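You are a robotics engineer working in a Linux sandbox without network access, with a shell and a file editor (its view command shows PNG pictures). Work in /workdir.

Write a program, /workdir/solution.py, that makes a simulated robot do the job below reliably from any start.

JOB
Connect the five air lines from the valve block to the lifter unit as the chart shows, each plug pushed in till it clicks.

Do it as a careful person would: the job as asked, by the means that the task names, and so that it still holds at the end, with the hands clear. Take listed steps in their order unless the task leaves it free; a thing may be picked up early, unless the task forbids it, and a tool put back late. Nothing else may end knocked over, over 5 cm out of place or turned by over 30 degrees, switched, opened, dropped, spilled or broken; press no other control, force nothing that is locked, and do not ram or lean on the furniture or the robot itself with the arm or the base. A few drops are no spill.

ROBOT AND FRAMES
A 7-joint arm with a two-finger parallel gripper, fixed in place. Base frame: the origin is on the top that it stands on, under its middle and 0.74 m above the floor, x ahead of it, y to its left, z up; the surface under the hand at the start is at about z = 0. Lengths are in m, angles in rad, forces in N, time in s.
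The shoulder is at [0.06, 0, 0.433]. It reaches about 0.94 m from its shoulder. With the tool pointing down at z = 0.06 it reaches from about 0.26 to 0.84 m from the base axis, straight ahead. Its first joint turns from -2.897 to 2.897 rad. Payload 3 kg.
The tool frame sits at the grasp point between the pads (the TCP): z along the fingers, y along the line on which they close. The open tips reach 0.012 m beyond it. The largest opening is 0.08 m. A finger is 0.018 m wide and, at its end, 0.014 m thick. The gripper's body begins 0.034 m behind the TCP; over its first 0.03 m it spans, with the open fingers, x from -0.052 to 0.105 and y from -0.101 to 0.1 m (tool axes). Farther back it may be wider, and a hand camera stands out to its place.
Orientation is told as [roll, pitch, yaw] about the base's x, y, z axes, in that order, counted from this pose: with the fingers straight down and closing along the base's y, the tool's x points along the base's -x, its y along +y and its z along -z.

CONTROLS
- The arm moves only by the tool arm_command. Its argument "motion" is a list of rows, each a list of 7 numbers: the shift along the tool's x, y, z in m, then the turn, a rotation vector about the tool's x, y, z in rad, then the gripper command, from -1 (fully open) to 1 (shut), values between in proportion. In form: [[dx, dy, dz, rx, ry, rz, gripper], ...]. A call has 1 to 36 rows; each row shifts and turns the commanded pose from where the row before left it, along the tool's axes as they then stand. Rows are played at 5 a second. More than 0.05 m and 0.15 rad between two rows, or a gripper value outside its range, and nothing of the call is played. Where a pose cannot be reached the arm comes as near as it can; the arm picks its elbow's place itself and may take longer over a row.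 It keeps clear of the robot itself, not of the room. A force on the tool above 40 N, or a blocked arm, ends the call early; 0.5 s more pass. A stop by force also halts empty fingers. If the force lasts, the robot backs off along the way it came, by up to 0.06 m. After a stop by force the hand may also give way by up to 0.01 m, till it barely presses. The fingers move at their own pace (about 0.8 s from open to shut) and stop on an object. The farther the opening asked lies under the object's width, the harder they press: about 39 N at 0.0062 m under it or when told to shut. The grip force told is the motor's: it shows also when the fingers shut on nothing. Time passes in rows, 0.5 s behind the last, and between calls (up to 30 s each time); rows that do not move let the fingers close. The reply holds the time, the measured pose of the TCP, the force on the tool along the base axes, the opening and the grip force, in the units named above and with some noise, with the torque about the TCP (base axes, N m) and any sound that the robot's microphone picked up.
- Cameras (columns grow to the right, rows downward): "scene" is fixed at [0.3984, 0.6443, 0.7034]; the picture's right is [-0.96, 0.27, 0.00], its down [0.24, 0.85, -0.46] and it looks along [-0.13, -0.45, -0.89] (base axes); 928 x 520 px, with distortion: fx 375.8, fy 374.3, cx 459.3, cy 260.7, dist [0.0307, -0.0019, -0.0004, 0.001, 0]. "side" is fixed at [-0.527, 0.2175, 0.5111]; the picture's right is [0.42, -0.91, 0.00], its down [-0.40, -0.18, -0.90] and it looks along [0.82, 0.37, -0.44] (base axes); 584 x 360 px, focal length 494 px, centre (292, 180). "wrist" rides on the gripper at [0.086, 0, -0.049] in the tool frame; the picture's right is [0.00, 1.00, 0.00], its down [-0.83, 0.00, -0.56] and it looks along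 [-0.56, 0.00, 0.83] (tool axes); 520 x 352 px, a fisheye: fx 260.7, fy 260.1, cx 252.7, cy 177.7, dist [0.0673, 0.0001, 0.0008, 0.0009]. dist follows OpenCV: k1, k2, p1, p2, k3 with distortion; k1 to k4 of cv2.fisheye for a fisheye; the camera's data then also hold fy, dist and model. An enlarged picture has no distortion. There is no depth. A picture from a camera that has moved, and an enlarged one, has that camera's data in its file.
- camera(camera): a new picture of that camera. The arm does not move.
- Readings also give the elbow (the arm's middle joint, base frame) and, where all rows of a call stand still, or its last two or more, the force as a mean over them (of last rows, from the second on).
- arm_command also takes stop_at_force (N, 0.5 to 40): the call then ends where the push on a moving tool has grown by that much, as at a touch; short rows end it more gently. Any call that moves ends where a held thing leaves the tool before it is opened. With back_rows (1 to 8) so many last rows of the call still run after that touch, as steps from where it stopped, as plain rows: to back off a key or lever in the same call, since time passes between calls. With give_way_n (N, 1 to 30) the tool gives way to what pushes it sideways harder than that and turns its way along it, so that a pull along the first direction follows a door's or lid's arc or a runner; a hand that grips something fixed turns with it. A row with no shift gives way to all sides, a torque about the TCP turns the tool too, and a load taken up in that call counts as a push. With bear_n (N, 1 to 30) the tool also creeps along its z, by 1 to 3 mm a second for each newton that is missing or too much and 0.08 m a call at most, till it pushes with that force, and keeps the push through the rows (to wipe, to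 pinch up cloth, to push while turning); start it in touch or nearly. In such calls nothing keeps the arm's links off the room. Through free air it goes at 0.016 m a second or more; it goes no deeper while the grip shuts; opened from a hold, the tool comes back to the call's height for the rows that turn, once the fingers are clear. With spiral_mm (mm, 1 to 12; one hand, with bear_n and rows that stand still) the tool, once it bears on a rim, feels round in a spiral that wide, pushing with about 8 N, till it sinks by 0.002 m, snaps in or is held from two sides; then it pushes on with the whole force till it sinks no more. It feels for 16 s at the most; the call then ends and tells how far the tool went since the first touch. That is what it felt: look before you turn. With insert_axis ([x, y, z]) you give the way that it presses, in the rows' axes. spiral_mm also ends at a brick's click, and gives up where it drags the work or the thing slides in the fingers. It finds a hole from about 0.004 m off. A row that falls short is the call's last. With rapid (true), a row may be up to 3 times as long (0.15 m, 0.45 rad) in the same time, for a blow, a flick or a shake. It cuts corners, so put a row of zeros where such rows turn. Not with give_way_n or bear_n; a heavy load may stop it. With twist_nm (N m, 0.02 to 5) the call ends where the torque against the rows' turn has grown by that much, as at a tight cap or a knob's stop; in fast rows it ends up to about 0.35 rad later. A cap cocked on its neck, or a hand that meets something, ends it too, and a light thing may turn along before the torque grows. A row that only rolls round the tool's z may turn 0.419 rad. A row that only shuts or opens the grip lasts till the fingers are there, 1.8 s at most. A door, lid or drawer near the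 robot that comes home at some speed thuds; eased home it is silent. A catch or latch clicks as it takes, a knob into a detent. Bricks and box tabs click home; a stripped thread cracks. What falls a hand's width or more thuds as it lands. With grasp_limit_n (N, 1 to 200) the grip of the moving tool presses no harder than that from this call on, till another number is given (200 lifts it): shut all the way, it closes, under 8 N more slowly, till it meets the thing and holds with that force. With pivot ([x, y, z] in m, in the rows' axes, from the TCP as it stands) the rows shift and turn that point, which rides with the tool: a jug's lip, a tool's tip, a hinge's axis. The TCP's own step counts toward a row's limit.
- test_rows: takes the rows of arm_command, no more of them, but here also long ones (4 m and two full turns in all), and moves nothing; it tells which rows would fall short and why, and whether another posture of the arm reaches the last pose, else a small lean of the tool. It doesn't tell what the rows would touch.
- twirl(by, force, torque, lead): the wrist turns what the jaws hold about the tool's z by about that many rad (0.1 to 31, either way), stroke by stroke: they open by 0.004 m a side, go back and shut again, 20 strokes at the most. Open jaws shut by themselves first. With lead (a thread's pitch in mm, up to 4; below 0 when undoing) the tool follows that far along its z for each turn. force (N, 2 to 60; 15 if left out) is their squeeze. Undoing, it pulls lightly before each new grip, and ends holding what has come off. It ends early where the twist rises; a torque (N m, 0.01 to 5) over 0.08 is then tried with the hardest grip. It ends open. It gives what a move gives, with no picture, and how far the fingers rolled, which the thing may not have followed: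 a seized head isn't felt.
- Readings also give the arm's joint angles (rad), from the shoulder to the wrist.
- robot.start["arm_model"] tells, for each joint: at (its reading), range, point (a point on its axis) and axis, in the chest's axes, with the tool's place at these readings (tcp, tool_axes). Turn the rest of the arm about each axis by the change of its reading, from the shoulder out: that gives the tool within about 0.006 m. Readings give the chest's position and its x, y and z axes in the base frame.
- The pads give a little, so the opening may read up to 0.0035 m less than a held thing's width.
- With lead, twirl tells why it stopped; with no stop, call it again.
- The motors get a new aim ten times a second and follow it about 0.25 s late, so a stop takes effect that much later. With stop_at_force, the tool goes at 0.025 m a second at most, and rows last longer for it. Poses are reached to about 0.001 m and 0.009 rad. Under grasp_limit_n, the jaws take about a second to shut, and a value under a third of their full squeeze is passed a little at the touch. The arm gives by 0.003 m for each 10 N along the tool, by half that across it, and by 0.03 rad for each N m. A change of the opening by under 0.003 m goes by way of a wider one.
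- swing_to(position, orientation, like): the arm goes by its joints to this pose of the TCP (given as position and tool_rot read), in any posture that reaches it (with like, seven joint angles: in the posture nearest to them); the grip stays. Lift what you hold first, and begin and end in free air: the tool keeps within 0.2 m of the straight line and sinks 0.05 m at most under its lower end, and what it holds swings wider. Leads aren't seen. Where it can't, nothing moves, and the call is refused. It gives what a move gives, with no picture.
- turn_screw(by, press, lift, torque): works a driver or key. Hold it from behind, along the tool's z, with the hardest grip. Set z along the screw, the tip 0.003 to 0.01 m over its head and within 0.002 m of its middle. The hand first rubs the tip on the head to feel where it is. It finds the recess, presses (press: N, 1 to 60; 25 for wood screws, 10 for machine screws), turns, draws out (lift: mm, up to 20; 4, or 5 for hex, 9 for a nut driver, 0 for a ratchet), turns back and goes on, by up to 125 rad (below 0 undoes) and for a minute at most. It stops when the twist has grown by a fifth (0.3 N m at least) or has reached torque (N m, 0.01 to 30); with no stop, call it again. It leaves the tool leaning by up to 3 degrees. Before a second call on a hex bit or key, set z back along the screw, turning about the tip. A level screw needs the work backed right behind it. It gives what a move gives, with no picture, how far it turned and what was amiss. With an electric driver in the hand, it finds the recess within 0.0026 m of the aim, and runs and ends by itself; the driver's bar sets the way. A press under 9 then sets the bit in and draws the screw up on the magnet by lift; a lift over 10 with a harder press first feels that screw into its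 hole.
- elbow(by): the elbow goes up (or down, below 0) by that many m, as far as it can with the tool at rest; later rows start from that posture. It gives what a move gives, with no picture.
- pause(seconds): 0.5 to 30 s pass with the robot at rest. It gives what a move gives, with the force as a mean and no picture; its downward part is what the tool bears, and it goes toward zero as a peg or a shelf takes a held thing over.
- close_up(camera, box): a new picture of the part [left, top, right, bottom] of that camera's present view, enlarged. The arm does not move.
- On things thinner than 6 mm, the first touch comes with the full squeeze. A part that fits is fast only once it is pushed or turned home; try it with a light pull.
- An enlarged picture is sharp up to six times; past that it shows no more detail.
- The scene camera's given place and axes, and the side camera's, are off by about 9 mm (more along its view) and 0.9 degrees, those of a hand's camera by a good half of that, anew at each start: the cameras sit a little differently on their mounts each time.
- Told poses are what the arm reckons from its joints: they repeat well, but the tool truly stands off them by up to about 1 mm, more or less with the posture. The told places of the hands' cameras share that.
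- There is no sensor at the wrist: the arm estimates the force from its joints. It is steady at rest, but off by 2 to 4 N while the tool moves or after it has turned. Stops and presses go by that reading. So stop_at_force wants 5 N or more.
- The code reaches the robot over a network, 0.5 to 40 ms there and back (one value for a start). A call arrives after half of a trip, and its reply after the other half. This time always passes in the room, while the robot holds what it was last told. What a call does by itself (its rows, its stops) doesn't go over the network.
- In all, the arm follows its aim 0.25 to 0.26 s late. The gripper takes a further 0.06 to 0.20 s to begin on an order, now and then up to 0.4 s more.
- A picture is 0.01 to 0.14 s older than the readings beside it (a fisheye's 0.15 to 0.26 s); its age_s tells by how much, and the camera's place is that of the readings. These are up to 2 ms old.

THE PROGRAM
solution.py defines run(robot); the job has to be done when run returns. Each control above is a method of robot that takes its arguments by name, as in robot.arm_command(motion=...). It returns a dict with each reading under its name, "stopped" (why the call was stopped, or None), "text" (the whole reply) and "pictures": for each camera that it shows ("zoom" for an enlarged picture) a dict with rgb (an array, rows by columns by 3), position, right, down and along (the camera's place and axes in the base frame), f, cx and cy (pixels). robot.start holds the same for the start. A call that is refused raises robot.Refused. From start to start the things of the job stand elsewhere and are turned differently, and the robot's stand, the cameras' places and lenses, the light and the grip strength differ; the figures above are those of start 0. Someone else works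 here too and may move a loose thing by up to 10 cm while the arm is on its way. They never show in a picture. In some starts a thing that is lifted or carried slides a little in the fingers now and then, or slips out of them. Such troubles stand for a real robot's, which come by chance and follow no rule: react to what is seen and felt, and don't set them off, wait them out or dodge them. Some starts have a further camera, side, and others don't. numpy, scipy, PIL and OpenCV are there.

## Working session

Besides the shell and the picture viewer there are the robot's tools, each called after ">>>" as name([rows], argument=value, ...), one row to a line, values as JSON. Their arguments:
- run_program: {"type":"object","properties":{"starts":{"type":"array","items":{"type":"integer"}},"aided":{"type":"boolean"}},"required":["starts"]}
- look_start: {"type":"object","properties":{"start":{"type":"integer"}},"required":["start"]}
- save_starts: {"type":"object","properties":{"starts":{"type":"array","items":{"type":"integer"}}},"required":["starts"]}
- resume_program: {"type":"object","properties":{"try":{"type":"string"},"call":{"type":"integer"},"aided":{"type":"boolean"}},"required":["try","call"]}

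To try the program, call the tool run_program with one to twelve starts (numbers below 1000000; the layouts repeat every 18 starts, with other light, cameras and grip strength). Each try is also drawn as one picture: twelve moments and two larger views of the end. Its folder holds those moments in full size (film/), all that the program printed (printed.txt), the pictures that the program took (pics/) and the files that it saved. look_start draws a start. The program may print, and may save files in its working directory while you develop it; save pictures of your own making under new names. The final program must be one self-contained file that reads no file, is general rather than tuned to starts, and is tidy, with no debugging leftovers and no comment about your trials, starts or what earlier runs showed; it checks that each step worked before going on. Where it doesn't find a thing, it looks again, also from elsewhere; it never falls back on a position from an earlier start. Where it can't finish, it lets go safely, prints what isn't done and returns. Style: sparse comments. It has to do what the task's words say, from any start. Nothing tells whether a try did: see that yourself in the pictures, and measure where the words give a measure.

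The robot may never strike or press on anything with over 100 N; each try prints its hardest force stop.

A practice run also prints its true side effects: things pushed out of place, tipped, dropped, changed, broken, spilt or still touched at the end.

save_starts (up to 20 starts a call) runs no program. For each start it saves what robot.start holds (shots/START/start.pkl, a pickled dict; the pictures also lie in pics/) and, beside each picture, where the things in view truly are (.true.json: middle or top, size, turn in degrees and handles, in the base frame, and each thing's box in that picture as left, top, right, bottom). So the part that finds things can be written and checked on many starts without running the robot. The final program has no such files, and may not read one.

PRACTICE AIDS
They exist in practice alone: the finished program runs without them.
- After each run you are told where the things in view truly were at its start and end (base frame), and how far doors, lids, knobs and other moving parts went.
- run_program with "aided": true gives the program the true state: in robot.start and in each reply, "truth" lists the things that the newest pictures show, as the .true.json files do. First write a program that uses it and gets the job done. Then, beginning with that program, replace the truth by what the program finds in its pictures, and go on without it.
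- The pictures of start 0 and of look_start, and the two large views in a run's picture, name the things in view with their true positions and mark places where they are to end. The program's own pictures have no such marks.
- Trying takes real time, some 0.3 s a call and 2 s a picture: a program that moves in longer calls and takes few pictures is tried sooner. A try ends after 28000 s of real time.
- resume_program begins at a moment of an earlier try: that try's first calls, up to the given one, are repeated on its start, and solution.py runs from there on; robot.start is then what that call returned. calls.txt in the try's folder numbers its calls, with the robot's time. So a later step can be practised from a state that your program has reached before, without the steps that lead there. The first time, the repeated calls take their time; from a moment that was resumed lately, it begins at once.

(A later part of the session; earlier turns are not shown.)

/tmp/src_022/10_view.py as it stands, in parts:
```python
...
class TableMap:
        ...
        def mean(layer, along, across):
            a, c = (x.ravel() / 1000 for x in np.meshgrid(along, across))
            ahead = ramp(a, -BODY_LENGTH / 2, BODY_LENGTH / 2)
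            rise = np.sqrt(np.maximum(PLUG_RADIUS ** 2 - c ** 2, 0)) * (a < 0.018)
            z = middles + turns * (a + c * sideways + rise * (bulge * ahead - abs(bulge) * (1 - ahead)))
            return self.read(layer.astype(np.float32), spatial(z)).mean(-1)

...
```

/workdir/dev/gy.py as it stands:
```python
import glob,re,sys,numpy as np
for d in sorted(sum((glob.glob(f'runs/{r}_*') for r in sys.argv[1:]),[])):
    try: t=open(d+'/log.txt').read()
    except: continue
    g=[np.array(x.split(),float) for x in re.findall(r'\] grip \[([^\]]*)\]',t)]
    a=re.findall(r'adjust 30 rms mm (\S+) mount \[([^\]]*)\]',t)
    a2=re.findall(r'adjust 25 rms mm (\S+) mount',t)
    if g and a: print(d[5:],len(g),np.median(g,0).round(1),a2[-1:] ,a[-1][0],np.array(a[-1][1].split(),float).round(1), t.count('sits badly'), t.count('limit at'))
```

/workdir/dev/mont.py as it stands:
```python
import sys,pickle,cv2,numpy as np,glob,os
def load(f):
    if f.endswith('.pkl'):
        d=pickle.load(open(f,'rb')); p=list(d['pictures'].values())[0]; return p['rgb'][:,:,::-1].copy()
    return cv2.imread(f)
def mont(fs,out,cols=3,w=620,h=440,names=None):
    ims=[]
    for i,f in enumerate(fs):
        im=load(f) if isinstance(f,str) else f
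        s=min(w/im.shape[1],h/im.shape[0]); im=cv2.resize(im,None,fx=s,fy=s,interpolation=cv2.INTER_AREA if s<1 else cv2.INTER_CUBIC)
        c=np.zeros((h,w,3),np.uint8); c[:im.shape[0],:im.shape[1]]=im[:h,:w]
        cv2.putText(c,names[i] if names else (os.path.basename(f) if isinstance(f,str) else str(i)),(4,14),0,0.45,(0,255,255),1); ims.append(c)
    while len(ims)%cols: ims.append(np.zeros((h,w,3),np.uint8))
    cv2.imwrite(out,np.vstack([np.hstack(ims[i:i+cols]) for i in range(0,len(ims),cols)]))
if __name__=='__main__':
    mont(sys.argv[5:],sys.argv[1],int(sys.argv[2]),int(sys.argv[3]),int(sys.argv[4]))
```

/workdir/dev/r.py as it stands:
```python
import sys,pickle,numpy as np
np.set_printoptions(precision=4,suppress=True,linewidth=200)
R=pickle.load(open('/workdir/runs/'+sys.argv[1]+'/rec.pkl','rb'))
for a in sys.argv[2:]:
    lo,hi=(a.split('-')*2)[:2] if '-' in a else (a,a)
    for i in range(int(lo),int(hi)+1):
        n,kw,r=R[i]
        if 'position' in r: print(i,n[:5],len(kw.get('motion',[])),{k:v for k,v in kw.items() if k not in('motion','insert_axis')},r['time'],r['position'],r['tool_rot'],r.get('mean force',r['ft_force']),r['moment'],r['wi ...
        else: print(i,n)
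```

>>> run_program(starts=[1810,1802,1804,40,3600,3603,3606,3609,3614,3615])

```text
start 1810: the program ran to its end; ended at 456 s after 287 calls; force stops 0; side effects: none; picture: runs/024_start1810/film.png
truly, at the start (base frame, m): red air line middle [0.095, 0.648, 0.003]; red plug middle [0.212, 0.622, 0.008], turned -116.0 degrees; red plug middle [0.186, 0.569, 0.008], turned -117.0 degrees; blue air line middle [-0.04, 0.386, 0.003]; blue plug middle [0.063, 0.333, 0.008], turned -131.0 degrees; blue plug middle [0.032, 0.288, 0.008], turned -132.0 degrees; yellow air line middle [0.275, 0.725, 0.003]; yellow plug middle [0.383, 0.674, 0.008], turned -130.0 degrees; yellow plug middle [0.344, 0.628, 0.008], turned -130.0 degrees; black air line middle [0.047, 0.494, 0.005]; black plug middle [0.15, 0.451, 0.007], turned 73.0 degrees; black plug middle [0.101, 0.393, 0.008], turned 25.0 degrees; green air line middle [0.21, 0.634, 0.003]; green plug middle [0.306, 0.585, 0.008], turned -116.0 degrees; green plug middle [0.28, 0.531, 0.008], turned -116.0 degrees; air line chart middle [0.491, 0.332, 0.133], turned -142.0 degrees
truly, at the end (base frame, m): red air line middle [0.258, 0.532, 0.021]; red plug middle [0.425, 0.586, 0.042], turned -134.0 degrees; red plug middle [0.206, 0.367, 0.042], turned -135.0 degrees; blue air line middle [0.242, 0.546, 0.022]; blue plug middle [0.396, 0.558, 0.043], turned -134.0 degrees; blue plug middle [0.234, 0.395, 0.042], turned -135.0 degrees; yellow air line middle [0.203, 0.469, 0.025]; yellow plug middle [0.368, 0.53, 0.042], turned 45.0 degrees; yellow plug middle [0.149, 0.311, 0.042], turned -135.0 degrees; black air line middle [0.174, 0.444, 0.025]; black plug middle [0.121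, 0.282, 0.042], turned 45.0 degrees; black plug middle [0.34, 0.501, 0.042], turned -136.0 degrees; green air line middle [0.18, 0.461, 0.023]; green plug middle [0.177, 0.339, 0.042], turned -135.0 degrees; green plug middle [0.312, 0.473, 0.042], turned -134.0 degrees; air line chart middle [0.491, 0.332, 0.133], turned -142.0 degrees
All five air lines are connected.

start 1802: the program ran to its end; ended at 565 s after 336 calls; force stops 1, the hardest at 40 N; side effects: none; picture: runs/024_start1802/film.png
truly, at the start (base frame, m): red air line middle [0.434, 0.334, 0.004]; red plug middle [0.521, 0.253, 0.007], turned -151.0 degrees; red plug middle [0.47, 0.218, 0.007], turned -149.0 degrees; blue air line middle [0.321, 0.43, 0.003]; blue plug middle [0.339, 0.312, 0.008], turned 175.0 degrees; blue plug middle [0.28, 0.318, 0.008], turned 174.0 degrees; yellow air line middle [0.735, 0.315, 0.003]; yellow plug middle [0.731, 0.196, 0.008], turned 164.0 degrees; yellow plug middle [0.674, 0.212, 0.008], turned 164.0 degrees; black air line middle [0.391, 0.359, 0.004]; black plug middle [0.414, 0.242, 0.008], turned 179.0 degrees; black plug middle [0.355, 0.245, 0.008], turned 179.0 degrees; green air line middle [0.585, 0.325, 0.003]; green plug middle [0.629, 0.213, 0.008], turned -173.0 degrees; green plug middle [0.569, 0.206, 0.008], turned -173.0 degrees; air line chart middle [0.469, -0.063, 0.133], turned -177.0 degrees
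truly, at the end (base frame, m): red air line middle [0.559, 0.244, 0.021]; red plug middle [0.715, 0.164, 0.042], turned -178.0 degrees; red plug middle [0.405, 0.164, 0.042], turned 179.0 degrees; blue air line middle [0.559, 0.264, 0.021]; blue plug middle [0.675, 0.164, 0.042], turned -180.0 degrees; blue plug middle [0.445, 0.164, 0.042], turned -180.0 degrees; yellow air line middle [0.48, 0.244, 0.024]; yellow plug middle [0.635, 0.164, 0.042], turned -180.0 degrees; yellow plug middle [0.325, 0.164, 0.042], turned 180.0 degrees; black air line middle [0.44, 0.245, 0.025]; black plug middle [0.285, 0.164, 0.042], turned 0.0 degrees; black plug middle [0.595, 0.164, 0.042], turned 1.0 degrees; green air line middle [0.461, 0.268, 0.017]; green plug middle [0.555, 0.164, 0.042], turned -179.0 degrees; green plug middle [0.365, 0.164, 0.042], turned 180.0 degrees; air line chart middle [0.469, -0.063, 0.133], turned -177.0 degrees
All five air lines are connected.

start 1804: the program ran to its end; ended at 462 s after 280 calls; force stops 0; side effects: none; picture: runs/024_start1804/film.png
truly, at the start (base frame, m): red air line middle [0.124, 0.569, 0.005]; red plug middle [0.232, 0.511, 0.007], turned -132.0 degrees; red plug middle [0.188, 0.471, 0.007], turned -131.0 degrees; blue air line middle [-0.096, 0.449, 0.003]; blue plug middle [0.024, 0.451, 0.008], turned -104.0 degrees; blue plug middle [0.01, 0.393, 0.008], turned -104.0 degrees; yellow air line middle [0.243, 0.72, 0.006]; yellow plug middle [0.358, 0.696, 0.007], turned -114.0 degrees; yellow plug middle [0.335, 0.641, 0.007], turned -123.0 degrees; black air line middle [0.086, 0.498, 0.004]; black plug middle [0.176, 0.426, 0.007], turned -144.0 degrees; black plug middle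 [0.136, 0.386, 0.008], turned -142.0 degrees; green air line middle [0.246, 0.7, 0.003]; green plug middle [0.301, 0.587, 0.008], turned -167.0 degrees; green plug middle [0.237, 0.586, 0.008], turned -163.0 degrees; air line chart middle [0.464, 0.286, 0.133], turned -139.0 degrees
truly, at the end (base frame, m): red air line middle [0.259, 0.532, 0.019]; red plug middle [0.425, 0.586, 0.042], turned -134.0 degrees; red plug middle [0.206, 0.367, 0.042], turned -135.0 degrees; blue air line middle [0.242, 0.545, 0.021]; blue plug middle [0.397, 0.558, 0.042], turned -135.0 degrees; blue plug middle [0.234, 0.395, 0.042], turned -135.0 degrees; yellow air line middle [0.202, 0.475, 0.021]; yellow plug middle [0.368, 0.53, 0.042], turned -135.0 degrees; yellow plug middle [0.149, 0.311, 0.042], turned -135.0 degrees; black air line middle [0.174, 0.444, 0.021]; black plug middle [0.121, 0.282, 0.042], turned 45.0 degrees; black plug middle [0.34, 0.501, 0.042], turned 45.0 degrees; green air line middle [0.17, 0.48, 0.019]; green plug middle [0.312, 0.473, 0.042], turned -135.0 degrees; green plug middle [0.177, 0.339, 0.042], turned -135.0 degrees; air line chart middle [0.464, 0.286, 0.133], turned -139.0 degrees
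All five air lines are connected.

start 40: the program ran to its end; ended at 539 s after 322 calls; force stops 0; side effects: none; picture: runs/024_start40/film.png
truly, at the start (base frame, m): red air line middle [0.124, 0.569, 0.005]; red plug middle [0.232, 0.511, 0.007], turned -132.0 degrees; red plug middle [0.188, 0.471, 0.007], turned -131.0 degrees; blue air line middle [-0.096, 0.449, 0.003]; blue plug middle [0.024, 0.451, 0.008], turned -104.0 degrees; blue plug middle [0.01, 0.393, 0.008], turned -104.0 degrees; yellow air line middle [0.243, 0.72, 0.006]; yellow plug middle [0.358, 0.696, 0.007], turned -114.0 degrees; yellow plug middle [0.335, 0.641, 0.007], turned -123.0 degrees; black air line middle [0.086, 0.498, 0.004]; black plug middle [0.176, 0.426, 0.007], turned -144.0 degrees; black plug middle [0.136, 0.386, 0.008], turned -142.0 degrees; green air line middle [0.246, 0.7, 0.003]; green plug middle [0.301, 0.587, 0.008], turned -167.0 degrees; green plug middle [0.237, 0.586, 0.008], turned -163.0 degrees; air line chart middle [0.464, 0.286, 0.133], turned -139.0 degrees
truly, at the end (base frame, m): red air line middle [0.259, 0.528, 0.02]; red plug middle [0.425, 0.586, 0.042], turned -134.0 degrees; red plug middle [0.206, 0.367, 0.042], turned -135.0 degrees; blue air line middle [0.242, 0.545, 0.021]; blue plug middle [0.396, 0.558, 0.043], turned -134.0 degrees; blue plug middle [0.234, 0.395, 0.042], turned -134.0 degrees; yellow air line middle [0.203, 0.475, 0.021]; yellow plug middle [0.368, 0.53, 0.042], turned -135.0 degrees; yellow plug middle [0.149, 0.311, 0.042], turned -136.0 degrees; black air line middle [0.172, 0.444, 0.024]; black plug middle [0.121, 0.282, 0.042], turned 45.0 degrees; black plug middle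 [0.34, 0.501, 0.042], turned 46.0 degrees; green air line middle [0.169, 0.48, 0.02]; green plug middle [0.312, 0.473, 0.042], turned -134.0 degrees; green plug middle [0.177, 0.339, 0.042], turned -135.0 degrees; air line chart middle [0.464, 0.286, 0.133], turned -139.0 degrees
All five air lines are connected.

start 3600: the program ran to its end; ended at 432 s after 275 calls; force stops 0; side effects: none; picture: runs/024_start3600/film.png
truly, at the start (base frame, m): red air line middle [0.128, 0.663, 0.003]; red plug middle [0.233, 0.606, 0.008], turned -133.0 degrees; red plug middle [0.193, 0.562, 0.008], turned -133.0 degrees; blue air line middle [0.01, 0.408, 0.003]; blue plug middle [0.107, 0.338, 0.008], turned -140.0 degrees; blue plug middle [0.061, 0.3, 0.008], turned -140.0 degrees; yellow air line middle [0.234, 0.724, 0.005]; yellow plug middle [0.347, 0.681, 0.007], turned -128.0 degrees; yellow plug middle [0.315, 0.641, 0.007], turned -121.0 degrees; black air line middle [0.089, 0.512, 0.003]; black plug middle [0.207, 0.491, 0.008], turned -114.0 degrees; black plug middle [0.183, 0.437, 0.008], turned -114.0 degrees; green air line middle [0.283, 0.672, 0.003]; green plug middle [0.384, 0.606, 0.008], turned -139.0 degrees; green plug middle [0.338, 0.567, 0.008], turned -134.0 degrees
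truly, at the end (base frame, m): red air line middle [0.257, 0.532, 0.024]; red plug middle [0.425, 0.586, 0.042], turned -134.0 degrees; red plug middle [0.206, 0.367, 0.042], turned -135.0 degrees; blue air line middle [0.242, 0.546, 0.021]; blue plug middle [0.396, 0.558, 0.042], turned -134.0 degrees; blue plug middle [0.234, 0.395, 0.042], turned -134.0 degrees; yellow air line middle [0.202, 0.475, 0.021]; yellow plug middle [0.368, 0.53, 0.042], turned -135.0 degrees; yellow plug middle [0.149, 0.311, 0.042], turned -135.0 degrees; black air line middle [0.175, 0.447, 0.019]; black plug middle [0.34, 0.501, 0.042], turned -135.0 degrees; black plug middle [0.121, 0.282, 0.042], turned -135.0 degrees; green air line middle [0.169, 0.479, 0.018]; green plug middle [0.312, 0.473, 0.042], turned -135.0 degrees; green plug middle [0.177, 0.339, 0.042], turned -135.0 degrees; air line chart middle [0.473, 0.311, 0.133], turned -126.0 degrees
All five air lines are connected.

start 3603: the program ran to its end; ended at 448 s after 285 calls; force stops 0; side effects: none; picture: runs/024_start3603/film.png
truly, at the start (base frame, m): red air line middle [0.544, 0.328, 0.003]; red plug middle [0.587, 0.216, 0.008], turned -173.0 degrees; red plug middle [0.527, 0.209, 0.008], turned -173.0 degrees; blue air line middle [0.329, 0.388, 0.003]; blue plug middle [0.364, 0.274, 0.008], turned -177.0 degrees; blue plug middle [0.305, 0.271, 0.008], turned -177.0 degrees; yellow air line middle [0.773, 0.301, 0.003]; yellow plug middle [0.829, 0.195, 0.008], turned -166.0 degrees; yellow plug middle [0.771, 0.181, 0.008], turned -166.0 degrees; black air line middle [0.456, 0.373, 0.003]; black plug middle [0.48, 0.255, 0.008], turned 177.0 degrees; black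 plug middle [0.42, 0.258, 0.008], turned 177.0 degrees; green air line middle [0.65, 0.302, 0.003]; green plug middle [0.693, 0.19, 0.008], turned -174.0 degrees; green plug middle [0.633, 0.183, 0.008], turned -174.0 degrees
truly, at the end (base frame, m): red air line middle [0.609, 0.193, 0.02]; red plug middle [0.765, 0.114, 0.042], turned -179.0 degrees; red plug middle [0.455, 0.114, 0.042], turned 180.0 degrees; blue air line middle [0.609, 0.213, 0.019]; blue plug middle [0.725, 0.114, 0.042], turned -180.0 degrees; blue plug middle [0.495, 0.114, 0.042], turned 180.0 degrees; yellow air line middle [0.53, 0.192, 0.02]; yellow plug middle [0.685, 0.114, 0.042], turned -180.0 degrees; yellow plug middle [0.375, 0.114, 0.042], turned 180.0 degrees; black air line middle [0.49, 0.193, 0.021]; black plug middle [0.645, 0.114, 0.042], turned -180.0 degrees; black plug middle [0.335, 0.114, 0.042], turned -179.0 degrees; green air line middle [0.509, 0.219, 0.02]; green plug middle [0.605, 0.114, 0.042], turned -180.0 degrees; green plug middle [0.415, 0.114, 0.042], turned -180.0 degrees; air line chart middle [0.448, -0.134, 0.133], turned 175.0 degrees
All five air lines are connected.

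start 3606: the program ran to its end; ended at 469 s after 284 calls; force stops 0; side effects: none; picture: runs/024_start3606/film.png
truly, at the start (base frame, m): red air line middle [0.625, -0.168, 0.005]; red plug middle [0.548, -0.264, 0.007], turned 132.0 degrees; red plug middle [0.517, -0.213, 0.007], turned 129.0 degrees; blue air line middle [0.431, -0.027, 0.003]; blue plug middle [0.35, -0.116, 0.008], turned 123.0 degrees; blue plug middle [0.317, -0.066, 0.008], turned 123.0 degrees; yellow air line middle [0.75, -0.248, 0.004]; yellow plug middle [0.675, -0.342, 0.008], turned 128.0 degrees; yellow plug middle [0.639, -0.294, 0.008], turned 126.0 degrees; black air line middle [0.562, -0.121, 0.003]; black plug middle [0.459, -0.179, 0.008], turned 108.0 degrees; black plug middle [0.441, -0.122, 0.008], turned 104.0 degrees; green air line middle [0.722, -0.344, 0.003]; green plug middle [0.629, -0.42, 0.008], turned 115.0 degrees; green plug middle [0.604, -0.365, 0.008], turned 115.0 degrees; air line chart middle [0.292, -0.477, 0.133], turned 139.0 degrees
truly, at the end (base frame, m): red air line middle [0.567, -0.294, 0.02]; red plug middle [0.622, -0.46, 0.042], turned 136.0 degrees; red plug middle [0.402, -0.241, 0.042], turned 135.0 degrees; blue air line middle [0.581, -0.278, 0.021]; blue plug middle [0.593, -0.432, 0.042], turned 135.0 degrees; blue plug middle [0.431, -0.269, 0.042], turned 135.0 degrees; yellow air line middle [0.511, -0.237, 0.022]; yellow plug middle [0.565, -0.404, 0.042], turned 135.0 degrees; yellow plug middle [0.346, -0.185, 0.042], turned 135.0 degrees; black air line middle [0.482, -0.21, 0.02]; black plug middle [0.537, -0.375, 0.042], turned 136.0 degrees; black plug middle [0.318, -0.156, 0.042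], turned 135.0 degrees; green air line middle [0.515, -0.205, 0.019]; green plug middle [0.508, -0.347, 0.042], turned 135.0 degrees; green plug middle [0.374, -0.213, 0.042], turned 135.0 degrees; air line chart middle [0.292, -0.477, 0.133], turned 139.0 degrees
All five air lines are connected.

start 3609: the program ran to its end; ended at 498 s after 290 calls; force stops 0; side effects: none; picture: runs/024_start3609/film.png
truly, at the start (base frame, m): red air line middle [0.533, 0.478, 0.003]; red plug middle [0.592, 0.374, 0.008], turned -165.0 degrees; red plug middle [0.535, 0.358, 0.008], turned -165.0 degrees; blue air line middle [0.33, 0.393, 0.003]; blue plug middle [0.284, 0.283, 0.008], turned 143.0 degrees; blue plug middle [0.236, 0.319, 0.008], turned 143.0 degrees; yellow air line middle [0.74, 0.381, 0.003]; yellow plug middle [0.788, 0.271, 0.008], turned -171.0 degrees; yellow plug middle [0.729, 0.261, 0.008], turned -171.0 degrees; black air line middle [0.412, 0.445, 0.005]; black plug middle [0.444, 0.329, 0.008], turned -177.0 degrees; black plug middle [0.39, 0.329, 0.007], turned 179.0 degrees; green air line middle [0.538, 0.389, 0.007]; green plug middle [0.55, 0.269, 0.008], turned 168.0 degrees; green plug middle [0.492, 0.281, 0.008], turned 168.0 degrees; air line chart middle [0.463, -0.024, 0.133], turned 177.0 degrees
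truly, at the end (base frame, m): red air line middle [0.559, 0.295, 0.026]; red plug middle [0.715, 0.214, 0.042], turned -179.0 degrees; red plug middle [0.405, 0.214, 0.042], turned 180.0 degrees; blue air line middle [0.556, 0.314, 0.023]; blue plug middle [0.675, 0.214, 0.042], turned -180.0 degrees; blue plug middle [0.445, 0.214, 0.042], turned -180.0 degrees; yellow air line middle [0.479, 0.295, 0.028]; yellow plug middle [0.635, 0.214, 0.042], turned -179.0 degrees; yellow plug middle [0.325, 0.214, 0.042], turned 180.0 degrees; black air line middle [0.439, 0.292, 0.021]; black plug middle [0.595, 0.214, 0.042], turned -179.0 degrees; black plug middle [0.285, 0.214, 0.042], turned 180.0 degrees; green air line middle [0.463, 0.319, 0.018]; green plug middle [0.554, 0.215, 0.041], turned -178.0 degrees; green plug middle [0.365, 0.214, 0.042], turned -180.0 degrees; air line chart middle [0.463, -0.024, 0.133], turned 177.0 degrees
All five air lines are connected.

start 3614: the program ran to its end; ended at 428 s after 271 calls; force stops 0; side effects: none; picture: runs/024_start3614/film.png
truly, at the start (base frame, m): red air line middle [0.485, 0.402, 0.003]; red plug middle [0.53, 0.291, 0.008], turned -172.0 degrees; red plug middle [0.471, 0.283, 0.008], turned -172.0 degrees; blue air line middle [0.275, 0.386, 0.003]; blue plug middle [0.277, 0.264, 0.008], turned 171.0 degrees; blue plug middle [0.221, 0.282, 0.008], turned 166.0 degrees; yellow air line middle [0.734, 0.331, 0.003]; yellow plug middle [0.819, 0.247, 0.008], turned -149.0 degrees; yellow plug middle [0.767, 0.216, 0.008], turned -149.0 degrees; black air line middle [0.345, 0.409, 0.005]; black plug middle [0.39, 0.291, 0.007], turned -169.0 degrees; black plug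 middle [0.324, 0.296, 0.007], turned -176.0 degrees; green air line middle [0.576, 0.423, 0.003]; green plug middle [0.636, 0.319, 0.008], turned -165.0 degrees; green plug middle [0.578, 0.303, 0.008], turned -165.0 degrees; air line chart middle [0.503, -0.022, 0.133], turned -177.0 degrees
truly, at the end (base frame, m): red air line middle [0.559, 0.293, 0.021]; red plug middle [0.715, 0.214, 0.042], turned -180.0 degrees; red plug middle [0.405, 0.214, 0.042], turned 180.0 degrees; blue air line middle [0.555, 0.314, 0.023]; blue plug middle [0.675, 0.214, 0.042], turned -153.0 degrees; blue plug middle [0.445, 0.214, 0.042], turned 180.0 degrees; yellow air line middle [0.479, 0.295, 0.027]; yellow plug middle [0.635, 0.214, 0.042], turned -180.0 degrees; yellow plug middle [0.325, 0.214, 0.042], turned 180.0 degrees; black air line middle [0.44, 0.293, 0.022]; black plug middle [0.595, 0.214, 0.042], turned -179.0 degrees; black plug middle [0.285, 0.214, 0.042], turned 180.0 degrees; green air line middle [0.46, 0.319, 0.018]; green plug middle [0.555, 0.214, 0.042], turned -180.0 degrees; green plug middle [0.365, 0.214, 0.042], turned 180.0 degrees; air line chart middle [0.503, -0.022, 0.133], turned -177.0 degrees
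All five air lines are connected.

start 3615: the program ran to its end; ended at 413 s after 268 calls; force stops 0; side effects: none; picture: runs/024_start3615/film.png
truly, at the start (base frame, m): red air line middle [0.459, 0.357, 0.003]; red plug middle [0.52, 0.253, 0.008], turned -164.0 degrees; red plug middle [0.462, 0.236, 0.008], turned -164.0 degrees; blue air line middle [0.322, 0.45, 0.003]; blue plug middle [0.386, 0.349, 0.008], turned -162.0 degrees; blue plug middle [0.329, 0.33, 0.008], turned -162.0 degrees; yellow air line middle [0.735, 0.326, 0.003]; yellow plug middle [0.768, 0.211, 0.008], turned -179.0 degrees; yellow plug middle [0.708, 0.209, 0.008], turned -179.0 degrees; black air line middle [0.379, 0.328, 0.003]; black plug middle [0.42, 0.216, 0.008], turned -174.0 degrees; black plug middle [0.36, 0.21, 0.008], turned -174.0 degrees; green air line middle [0.661, 0.399, 0.003]; green plug middle [0.692, 0.284, 0.008], turned -180.0 degrees; green plug middle [0.632, 0.283, 0.008], turned -180.0 degrees
truly, at the end (base frame, m): red air line middle [0.559, 0.243, 0.021]; red plug middle [0.715, 0.164, 0.042], turned -179.0 degrees; red plug middle [0.405, 0.164, 0.042], turned -180.0 degrees; blue air line middle [0.557, 0.264, 0.021]; blue plug middle [0.675, 0.164, 0.042], turned -180.0 degrees; blue plug middle [0.445, 0.164, 0.042], turned -180.0 degrees; yellow air line middle [0.479, 0.245, 0.027]; yellow plug middle [0.635, 0.164, 0.042], turned -180.0 degrees; yellow plug middle [0.325, 0.164, 0.042], turned 180.0 degrees; black air line middle [0.44, 0.243, 0.02]; black plug middle [0.595, 0.164, 0.042], turned -180.0 degrees; black plug middle [0.285, 0.164, 0.042], turned -180.0 degrees; green air line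 middle [0.459, 0.269, 0.018]; green plug middle [0.555, 0.164, 0.042], turned 180.0 degrees; green plug middle [0.365, 0.164, 0.042], turned -180.0 degrees; air line chart middle [0.435, -0.057, 0.133], turned 173.0 degrees
All five air lines are connected.
```

```bash
cd /workdir; python dev/s.py 024 | sed 's/[0-9]*:[a-z][a-z][a-z][A-E1-5] ok /. /g' | cut -c1-700; python dev/gy.py 024; grep -h "] pads\|SECOND" runs/024*/log.txt; grep -h "] grip" runs/024*/log.txt | sed 's/.*port \[//; s/\].*//' | python -c "
import sys,numpy as np
a=np.array([l.split() for l in sys.stdin if len(l.split())==3],float); print(len(a),a.mean(0),a.std(0),abs(a).max(0))"; grep -A14 "connect green 5" runs/024_start3609/log.txt | cut -c1-170 | grep "grip\|push\|given\|>"; grep seat runs/024_start3609/log.txt
```

```text
== 1802 <rkgyb> . <rbkgy> . <gybk> 64:greC B(line) ~gre . 101:gre5 [107: 1: F passed its limit at 40 N ] ok 122:yelD B(plug) ~yel . M M . . . 232:blaE B(plug) ~bla^ 250:blaE **262:black it sits badly in the fingers** 271:blaE B(plug) ~bla 287:blaE **301:SECOND LOOK 0.3743 0.6741 [-2.4  0.3  0.** ok . END 565s real s 574.5
== 1804 <rkygb> . 44:red1 B(plug) ~red^ [54: 4: F changed by as much as was asked] . 81:blaE B(plug) ~bla^ . . . . 191:greC **197:BACK OUT** ok . . . END 462s real s 481.3
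== 1810 <kyrgb> . . <gyrb> 69:greC B(line) ~gre <yrgb> . . . 147:red1 B(plug) ~red^ . 184:greC B(line) ~gre . . . . END 456s real s 484.2
== 3600 <kygrb> . . . 91:yel3 **100:yellow it sits badly in the fingers** . 129:greC B(plug) ~gre . . . . . . END 432s real s 472
== 3603 <rkgyb> . . <gybk> 64:greC B(line) ~gre <ybkg> . M 104:yel3 B(plug) ~yel^ . . . . . . 247:gre5 B(plug) ~gre . END 448s real s 450.3
== 3606 <rkygb> . 44:red1 B(plug) ~red^ . . . . . 166:greC B(line) ~gre . . 222:bluA B(plug) ~blu . . END 469s real s 460.7
== 3609 <kgryb> . 46:bla4 **55:black it sits badly in the fingers** . 84:greC B(line) ~gre . . . . . 206:yel3 B(plug) ~yel^ . . . END 498s real s 495.8
== 3614 <rkgyb> . . 65:blaE **79:SECOND LOOK 0.3597 0.5275 [-4.   0.   1.** ok . 112:greC B(line) ~gre . . 168:yelD B(reached) ~yel . . . . END 428s real s 436.5
== 3615 <rkgyb> . . . . . 129:gre5 B(plug) ~gre^ . 166:yelD B(plug) ~yel . . . . END 413s real s 428.6
== 40 <rkygb> . M 48:red1 B(plug) ~red^ [55: 7: F changed by as much as was asked] 66:red1 B(plug) ~red^ 83:red1 B(plug) ~bla **92:red did not shut on it** 99:red1 B(plug) ok 121:blaE B(plug) ~bla^ <ygbk> . <ykgb> . 182:blaE **203:SECOND LOOK 0.427 0.5674 [-0.6 -0.1  0.6** ok . . . . . END 539s real s 516.7
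024_start1802 11 [ 1.6  0.2 -0.2] ['0.0976'] 0.2127 [ 2.5 -0.5 13.6 -4.8 -7.9  0.6] 1 1
024_start1804 10 [-0.4  0.2 -0.5] ['0.211'] 0.3512 [-3.7 -3.5  0.1  1.7 -3.6 -9.4] 0 0
024_start1810 10 [ 2.6 -0.6 -0.5] ['0.08986'] 0.4772 [ -0.    0.9 -11.   -2.7  -2.8   8.4] 0 0
024_start3600 11 [ 0.1 -0.1 -0.2] ['0.1732'] 0.4135 [-3.8  4.2  8.1  5.1  9.6  1. ] 1 0
024_start3603 10 [ 1.8  0.3 -0.2] ['0.1721'] 0.1481 [-2.  -4.4 -2.2 -6.9 -1.   3.5] 0 0
024_start3609 11 [ 1.  -0.1 -1.6] ['0.08807'] 0.4102 [  0.1   0.8  -9.6 -11.7   0.4  -5.4] 1 0
024_start3614 10 [-1.  -0.4 -0.4] ['0.1171'] 0.3664 [-3.4 -2.2  6.1 -6.3  7.1  4.8] 0 0
024_start3615 10 [ 1.2 -0.4 -0.6] ['0.09103'] 0.4388 [3.3 3.8 1.2 5.5 8.6 7.9] 0 0
024_start40 10 [ 0.4 -0.4 -1.1] ['0.07953'] 0.3585 [ 0.6  0.8 -5.5 -1.8  3.1 11.2] 0 0
[15 17s] pads 0.5775 [-1.029 -0.421  0.178]
[301 513s] SECOND LOOK 0.3743 0.6741 [-2.4  0.3  0.6] -6.79
[15 17s] pads 0.5606 [-1.689 -0.143  0.252]
[15 17s] pads 0.5943 [-0.334 -2.583  0.219]
[15 16s] pads 0.6639 [ 1.91  -0.886 -0.274]
[15 17s] pads 0.4372 [-0.175 -0.095  0.096]
[15 19s] pads 0.5859 [-1.113  1.026  1.343]
[15 18s] pads 0.6285 [ 1.404  0.222 -1.509]
[15 17s] pads 0.6265 [ 0.178  2.102 -0.092]
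[79 119s] SECOND LOOK 0.3597 0.5275 [-4.   0.   1.4] 0.5075
[15 17s] pads 0.5484 [ 1.586 -1.367 -0.856]
[15 17s] pads 0.6278 [ 1.521 -0.916 -0.58 ]
[203 336s] SECOND LOOK 0.427 0.5674 [-0.6 -0.1  0.6] 3.025
103 [0.08252427 0.         0.14271845] [0.50635326 0.         0.35047871] [1.4 0.  1. ]
[131 233s] grip [ 2.7 -0.1 -0.7] 1.526 0.5005  port [ 0.3  0.  -0.4] roll 0
[133 239s]    > the tool went since the first touch: [-0.0002, -0.008, 0.0003] | heard: snap | stopped in row 3: it sank and bears again, or is held from two sides
[133 239s] pushed [80.4 21.7 49.8] [-1.4  7.4 -0.5]
[134 240s] given 8.423e-05
[286 492s]   seat 1 red 0 0.7648
[286 492s]   seat 2 blue 0 0.9283
[286 492s]   seat 3 yellow 0 0.8576
[286 492s]   seat 4 black 0 0.8603
[286 492s]   seat 5 green 1.5 0.866
[288 494s]   seat A blue 0 0.872
[288 494s]   seat B red 0 0.873
[288 494s]   seat C green 0.5 0.9199
[288 494s]   seat D yellow 0.5 0.8685
[288 494s]   seat E black 1.5 0.826
```

```bash
cd /workdir/dev && cat fin.py | head -20; python fin.py 024; grep "adjust\|signs" ../runs/024_start3606/log.txt | cut -c1-150; grep -h -B1 "sits badly" ../runs/024*/log.txt | grep "] grip"; cd ..; python dev/r.py 024_start1802 104-109 | cut -c1-200; grep -A6 "^\[101 " runs/024_start1802/log.txt | tail -7 | cut -c1-160
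```

```text
import glob,sys,cv2
from mont import mont
F=[];N=[]
for r in sys.argv[1:]:
    for d in sorted(glob.glob(f'/workdir/runs/{int(r):03d}_start*')):
        im=cv2.imread(d+'/film.png'); F.append(im[600:900,690:1200]); N.append(d[14:])
mont(F,'/workdir/v/m.png',5,280,165,N)
[7 8s] adjust 10 rms mm 0.0402 mount [-0.005 -2.775  2.076  2.601 -3.094 -4.055] [ 0.557 -0.409  0.784  0.367 -0.218  0.783]
[9 11s] adjust 16 rms mm 0.1062 mount [ 3.157 -2.61   4.991 -3.561  2.596 -7.842] [ 0.558 -0.414  0.79   0.367 -0.224  0.789]
[11 13s] adjust 21 rms mm 0.2141 mount [ 3.244 -4.709  4.215 -7.588 -0.861 -6.384] [ 0.558 -0.412  0.786  0.367 -0.222  0.785]
[13 16s] adjust 26 rms mm 0.3404 mount [ 3.61  -5.004  3.964 -8.414 -0.692 -4.283] [ 0.559 -0.414  0.783  0.368 -0.222  0.783]
[15 19s] adjust 31 rms mm 0.3138 mount [ 3.469 -5.071  3.976 -8.783 -0.546 -4.169] [ 0.559 -0.414  0.783  0.368 -0.222  0.783]
[15 19s] adjust 31 rms mm 0.3137 mount [ 3.469 -5.071  3.976 -8.782 -0.545 -4.17 ] [ 0.559 -0.414  0.783  0.368 -0.222  0.783]
[15 19s] adjust 31 rms mm 0.3138 mount [ 3.469 -5.071  3.976 -8.781 -0.545 -4.169] [ 0.559 -0.414  0.783  0.368 -0.222  0.783]
[15 19s] signs 12345 0.8728 0.4133
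[15 19s] signs ABCDE 0.9444 0.2962
[15 19s] adjust 31 rms mm 0.5462 mount [  2.639  -5.476   2.591 -10.386  -0.79   -3.623] [ 0.558 -0.413  0.784  0.367 -0.222  0.782]
[18 22s] signs 12345 0.731 0.2539
[18 22s] signs BADEC 0.7129 0.09631
[262 450s] grip [ 2.3  0.1 -4.3] -7.246 0.4652  port [-0.5  0.   0.1] roll 0
[100 148s] grip [-2.9 -0.1 -3.9] -5.037 0.6045  port [0.1 0.  0. ] roll 0
[55 96s] grip [ -3.    0.  -10.1] -18.85 0.5353  port [-0.   0.  -0.2] roll 0
104 test_rows
105 arm_c 7 {} 159.3 [0.6333, 0.3093, 0.0362] [-0.002, -0.209, -0.072] [-4.5, -1.9, 1.4] [0.26, -0.44, 0.0] 0.0284  
106 arm_c 7 {'stop_at_force': 14} 161.2 [0.6331, 0.3088, 0.0143] [-0.002, -0.209, -0.072] [-0.7, -0.8, 0.2] [0.09, -0.03, 0.03] 0.0284  
107 arm_c 3 {} 162.1 [0.6332, 0.3089, 0.0142] [0.0, -0.207, -0.072] [-1.54, -1.23, 2.6] [0.06, -0.06, -0.07] 0.0137 stopped in row 1: the force on the tool  
108 arm_c 4 {} 163.8 [0.6325, 0.3093, 0.0152] [0.0, -0.207, -0.072] [-0.56, -0.39, -0.94] [0.09, -0.16, -0.06] 0.0137  
109 test_rows
[101 153s] connect green 5
[104 157s] grasp 0.9864  cost 0.03156 [148.   0.] 0.029 0.1894
[107 162s]    > stopped in row 1: the force on the tool passed its limit at 40 N (the readings are from after the stop)
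[108 164s] took 0.0137 0.9063 -2.34 -0.152
[111 169s] grip [ 2.3  0.  -0.4] -2.404 0.4877  port [-0.1 -0.   0.5] roll 0
[113 174s]    > the tool went since the first touch: [0.0, -0.0083, 0.0003] | heard: snap | stopped in row 3: it sank and bears again, or is held from two sides
[113 174s] pushed [80.4 22.3 49.3] [-4.1  9.  -3. ]
```

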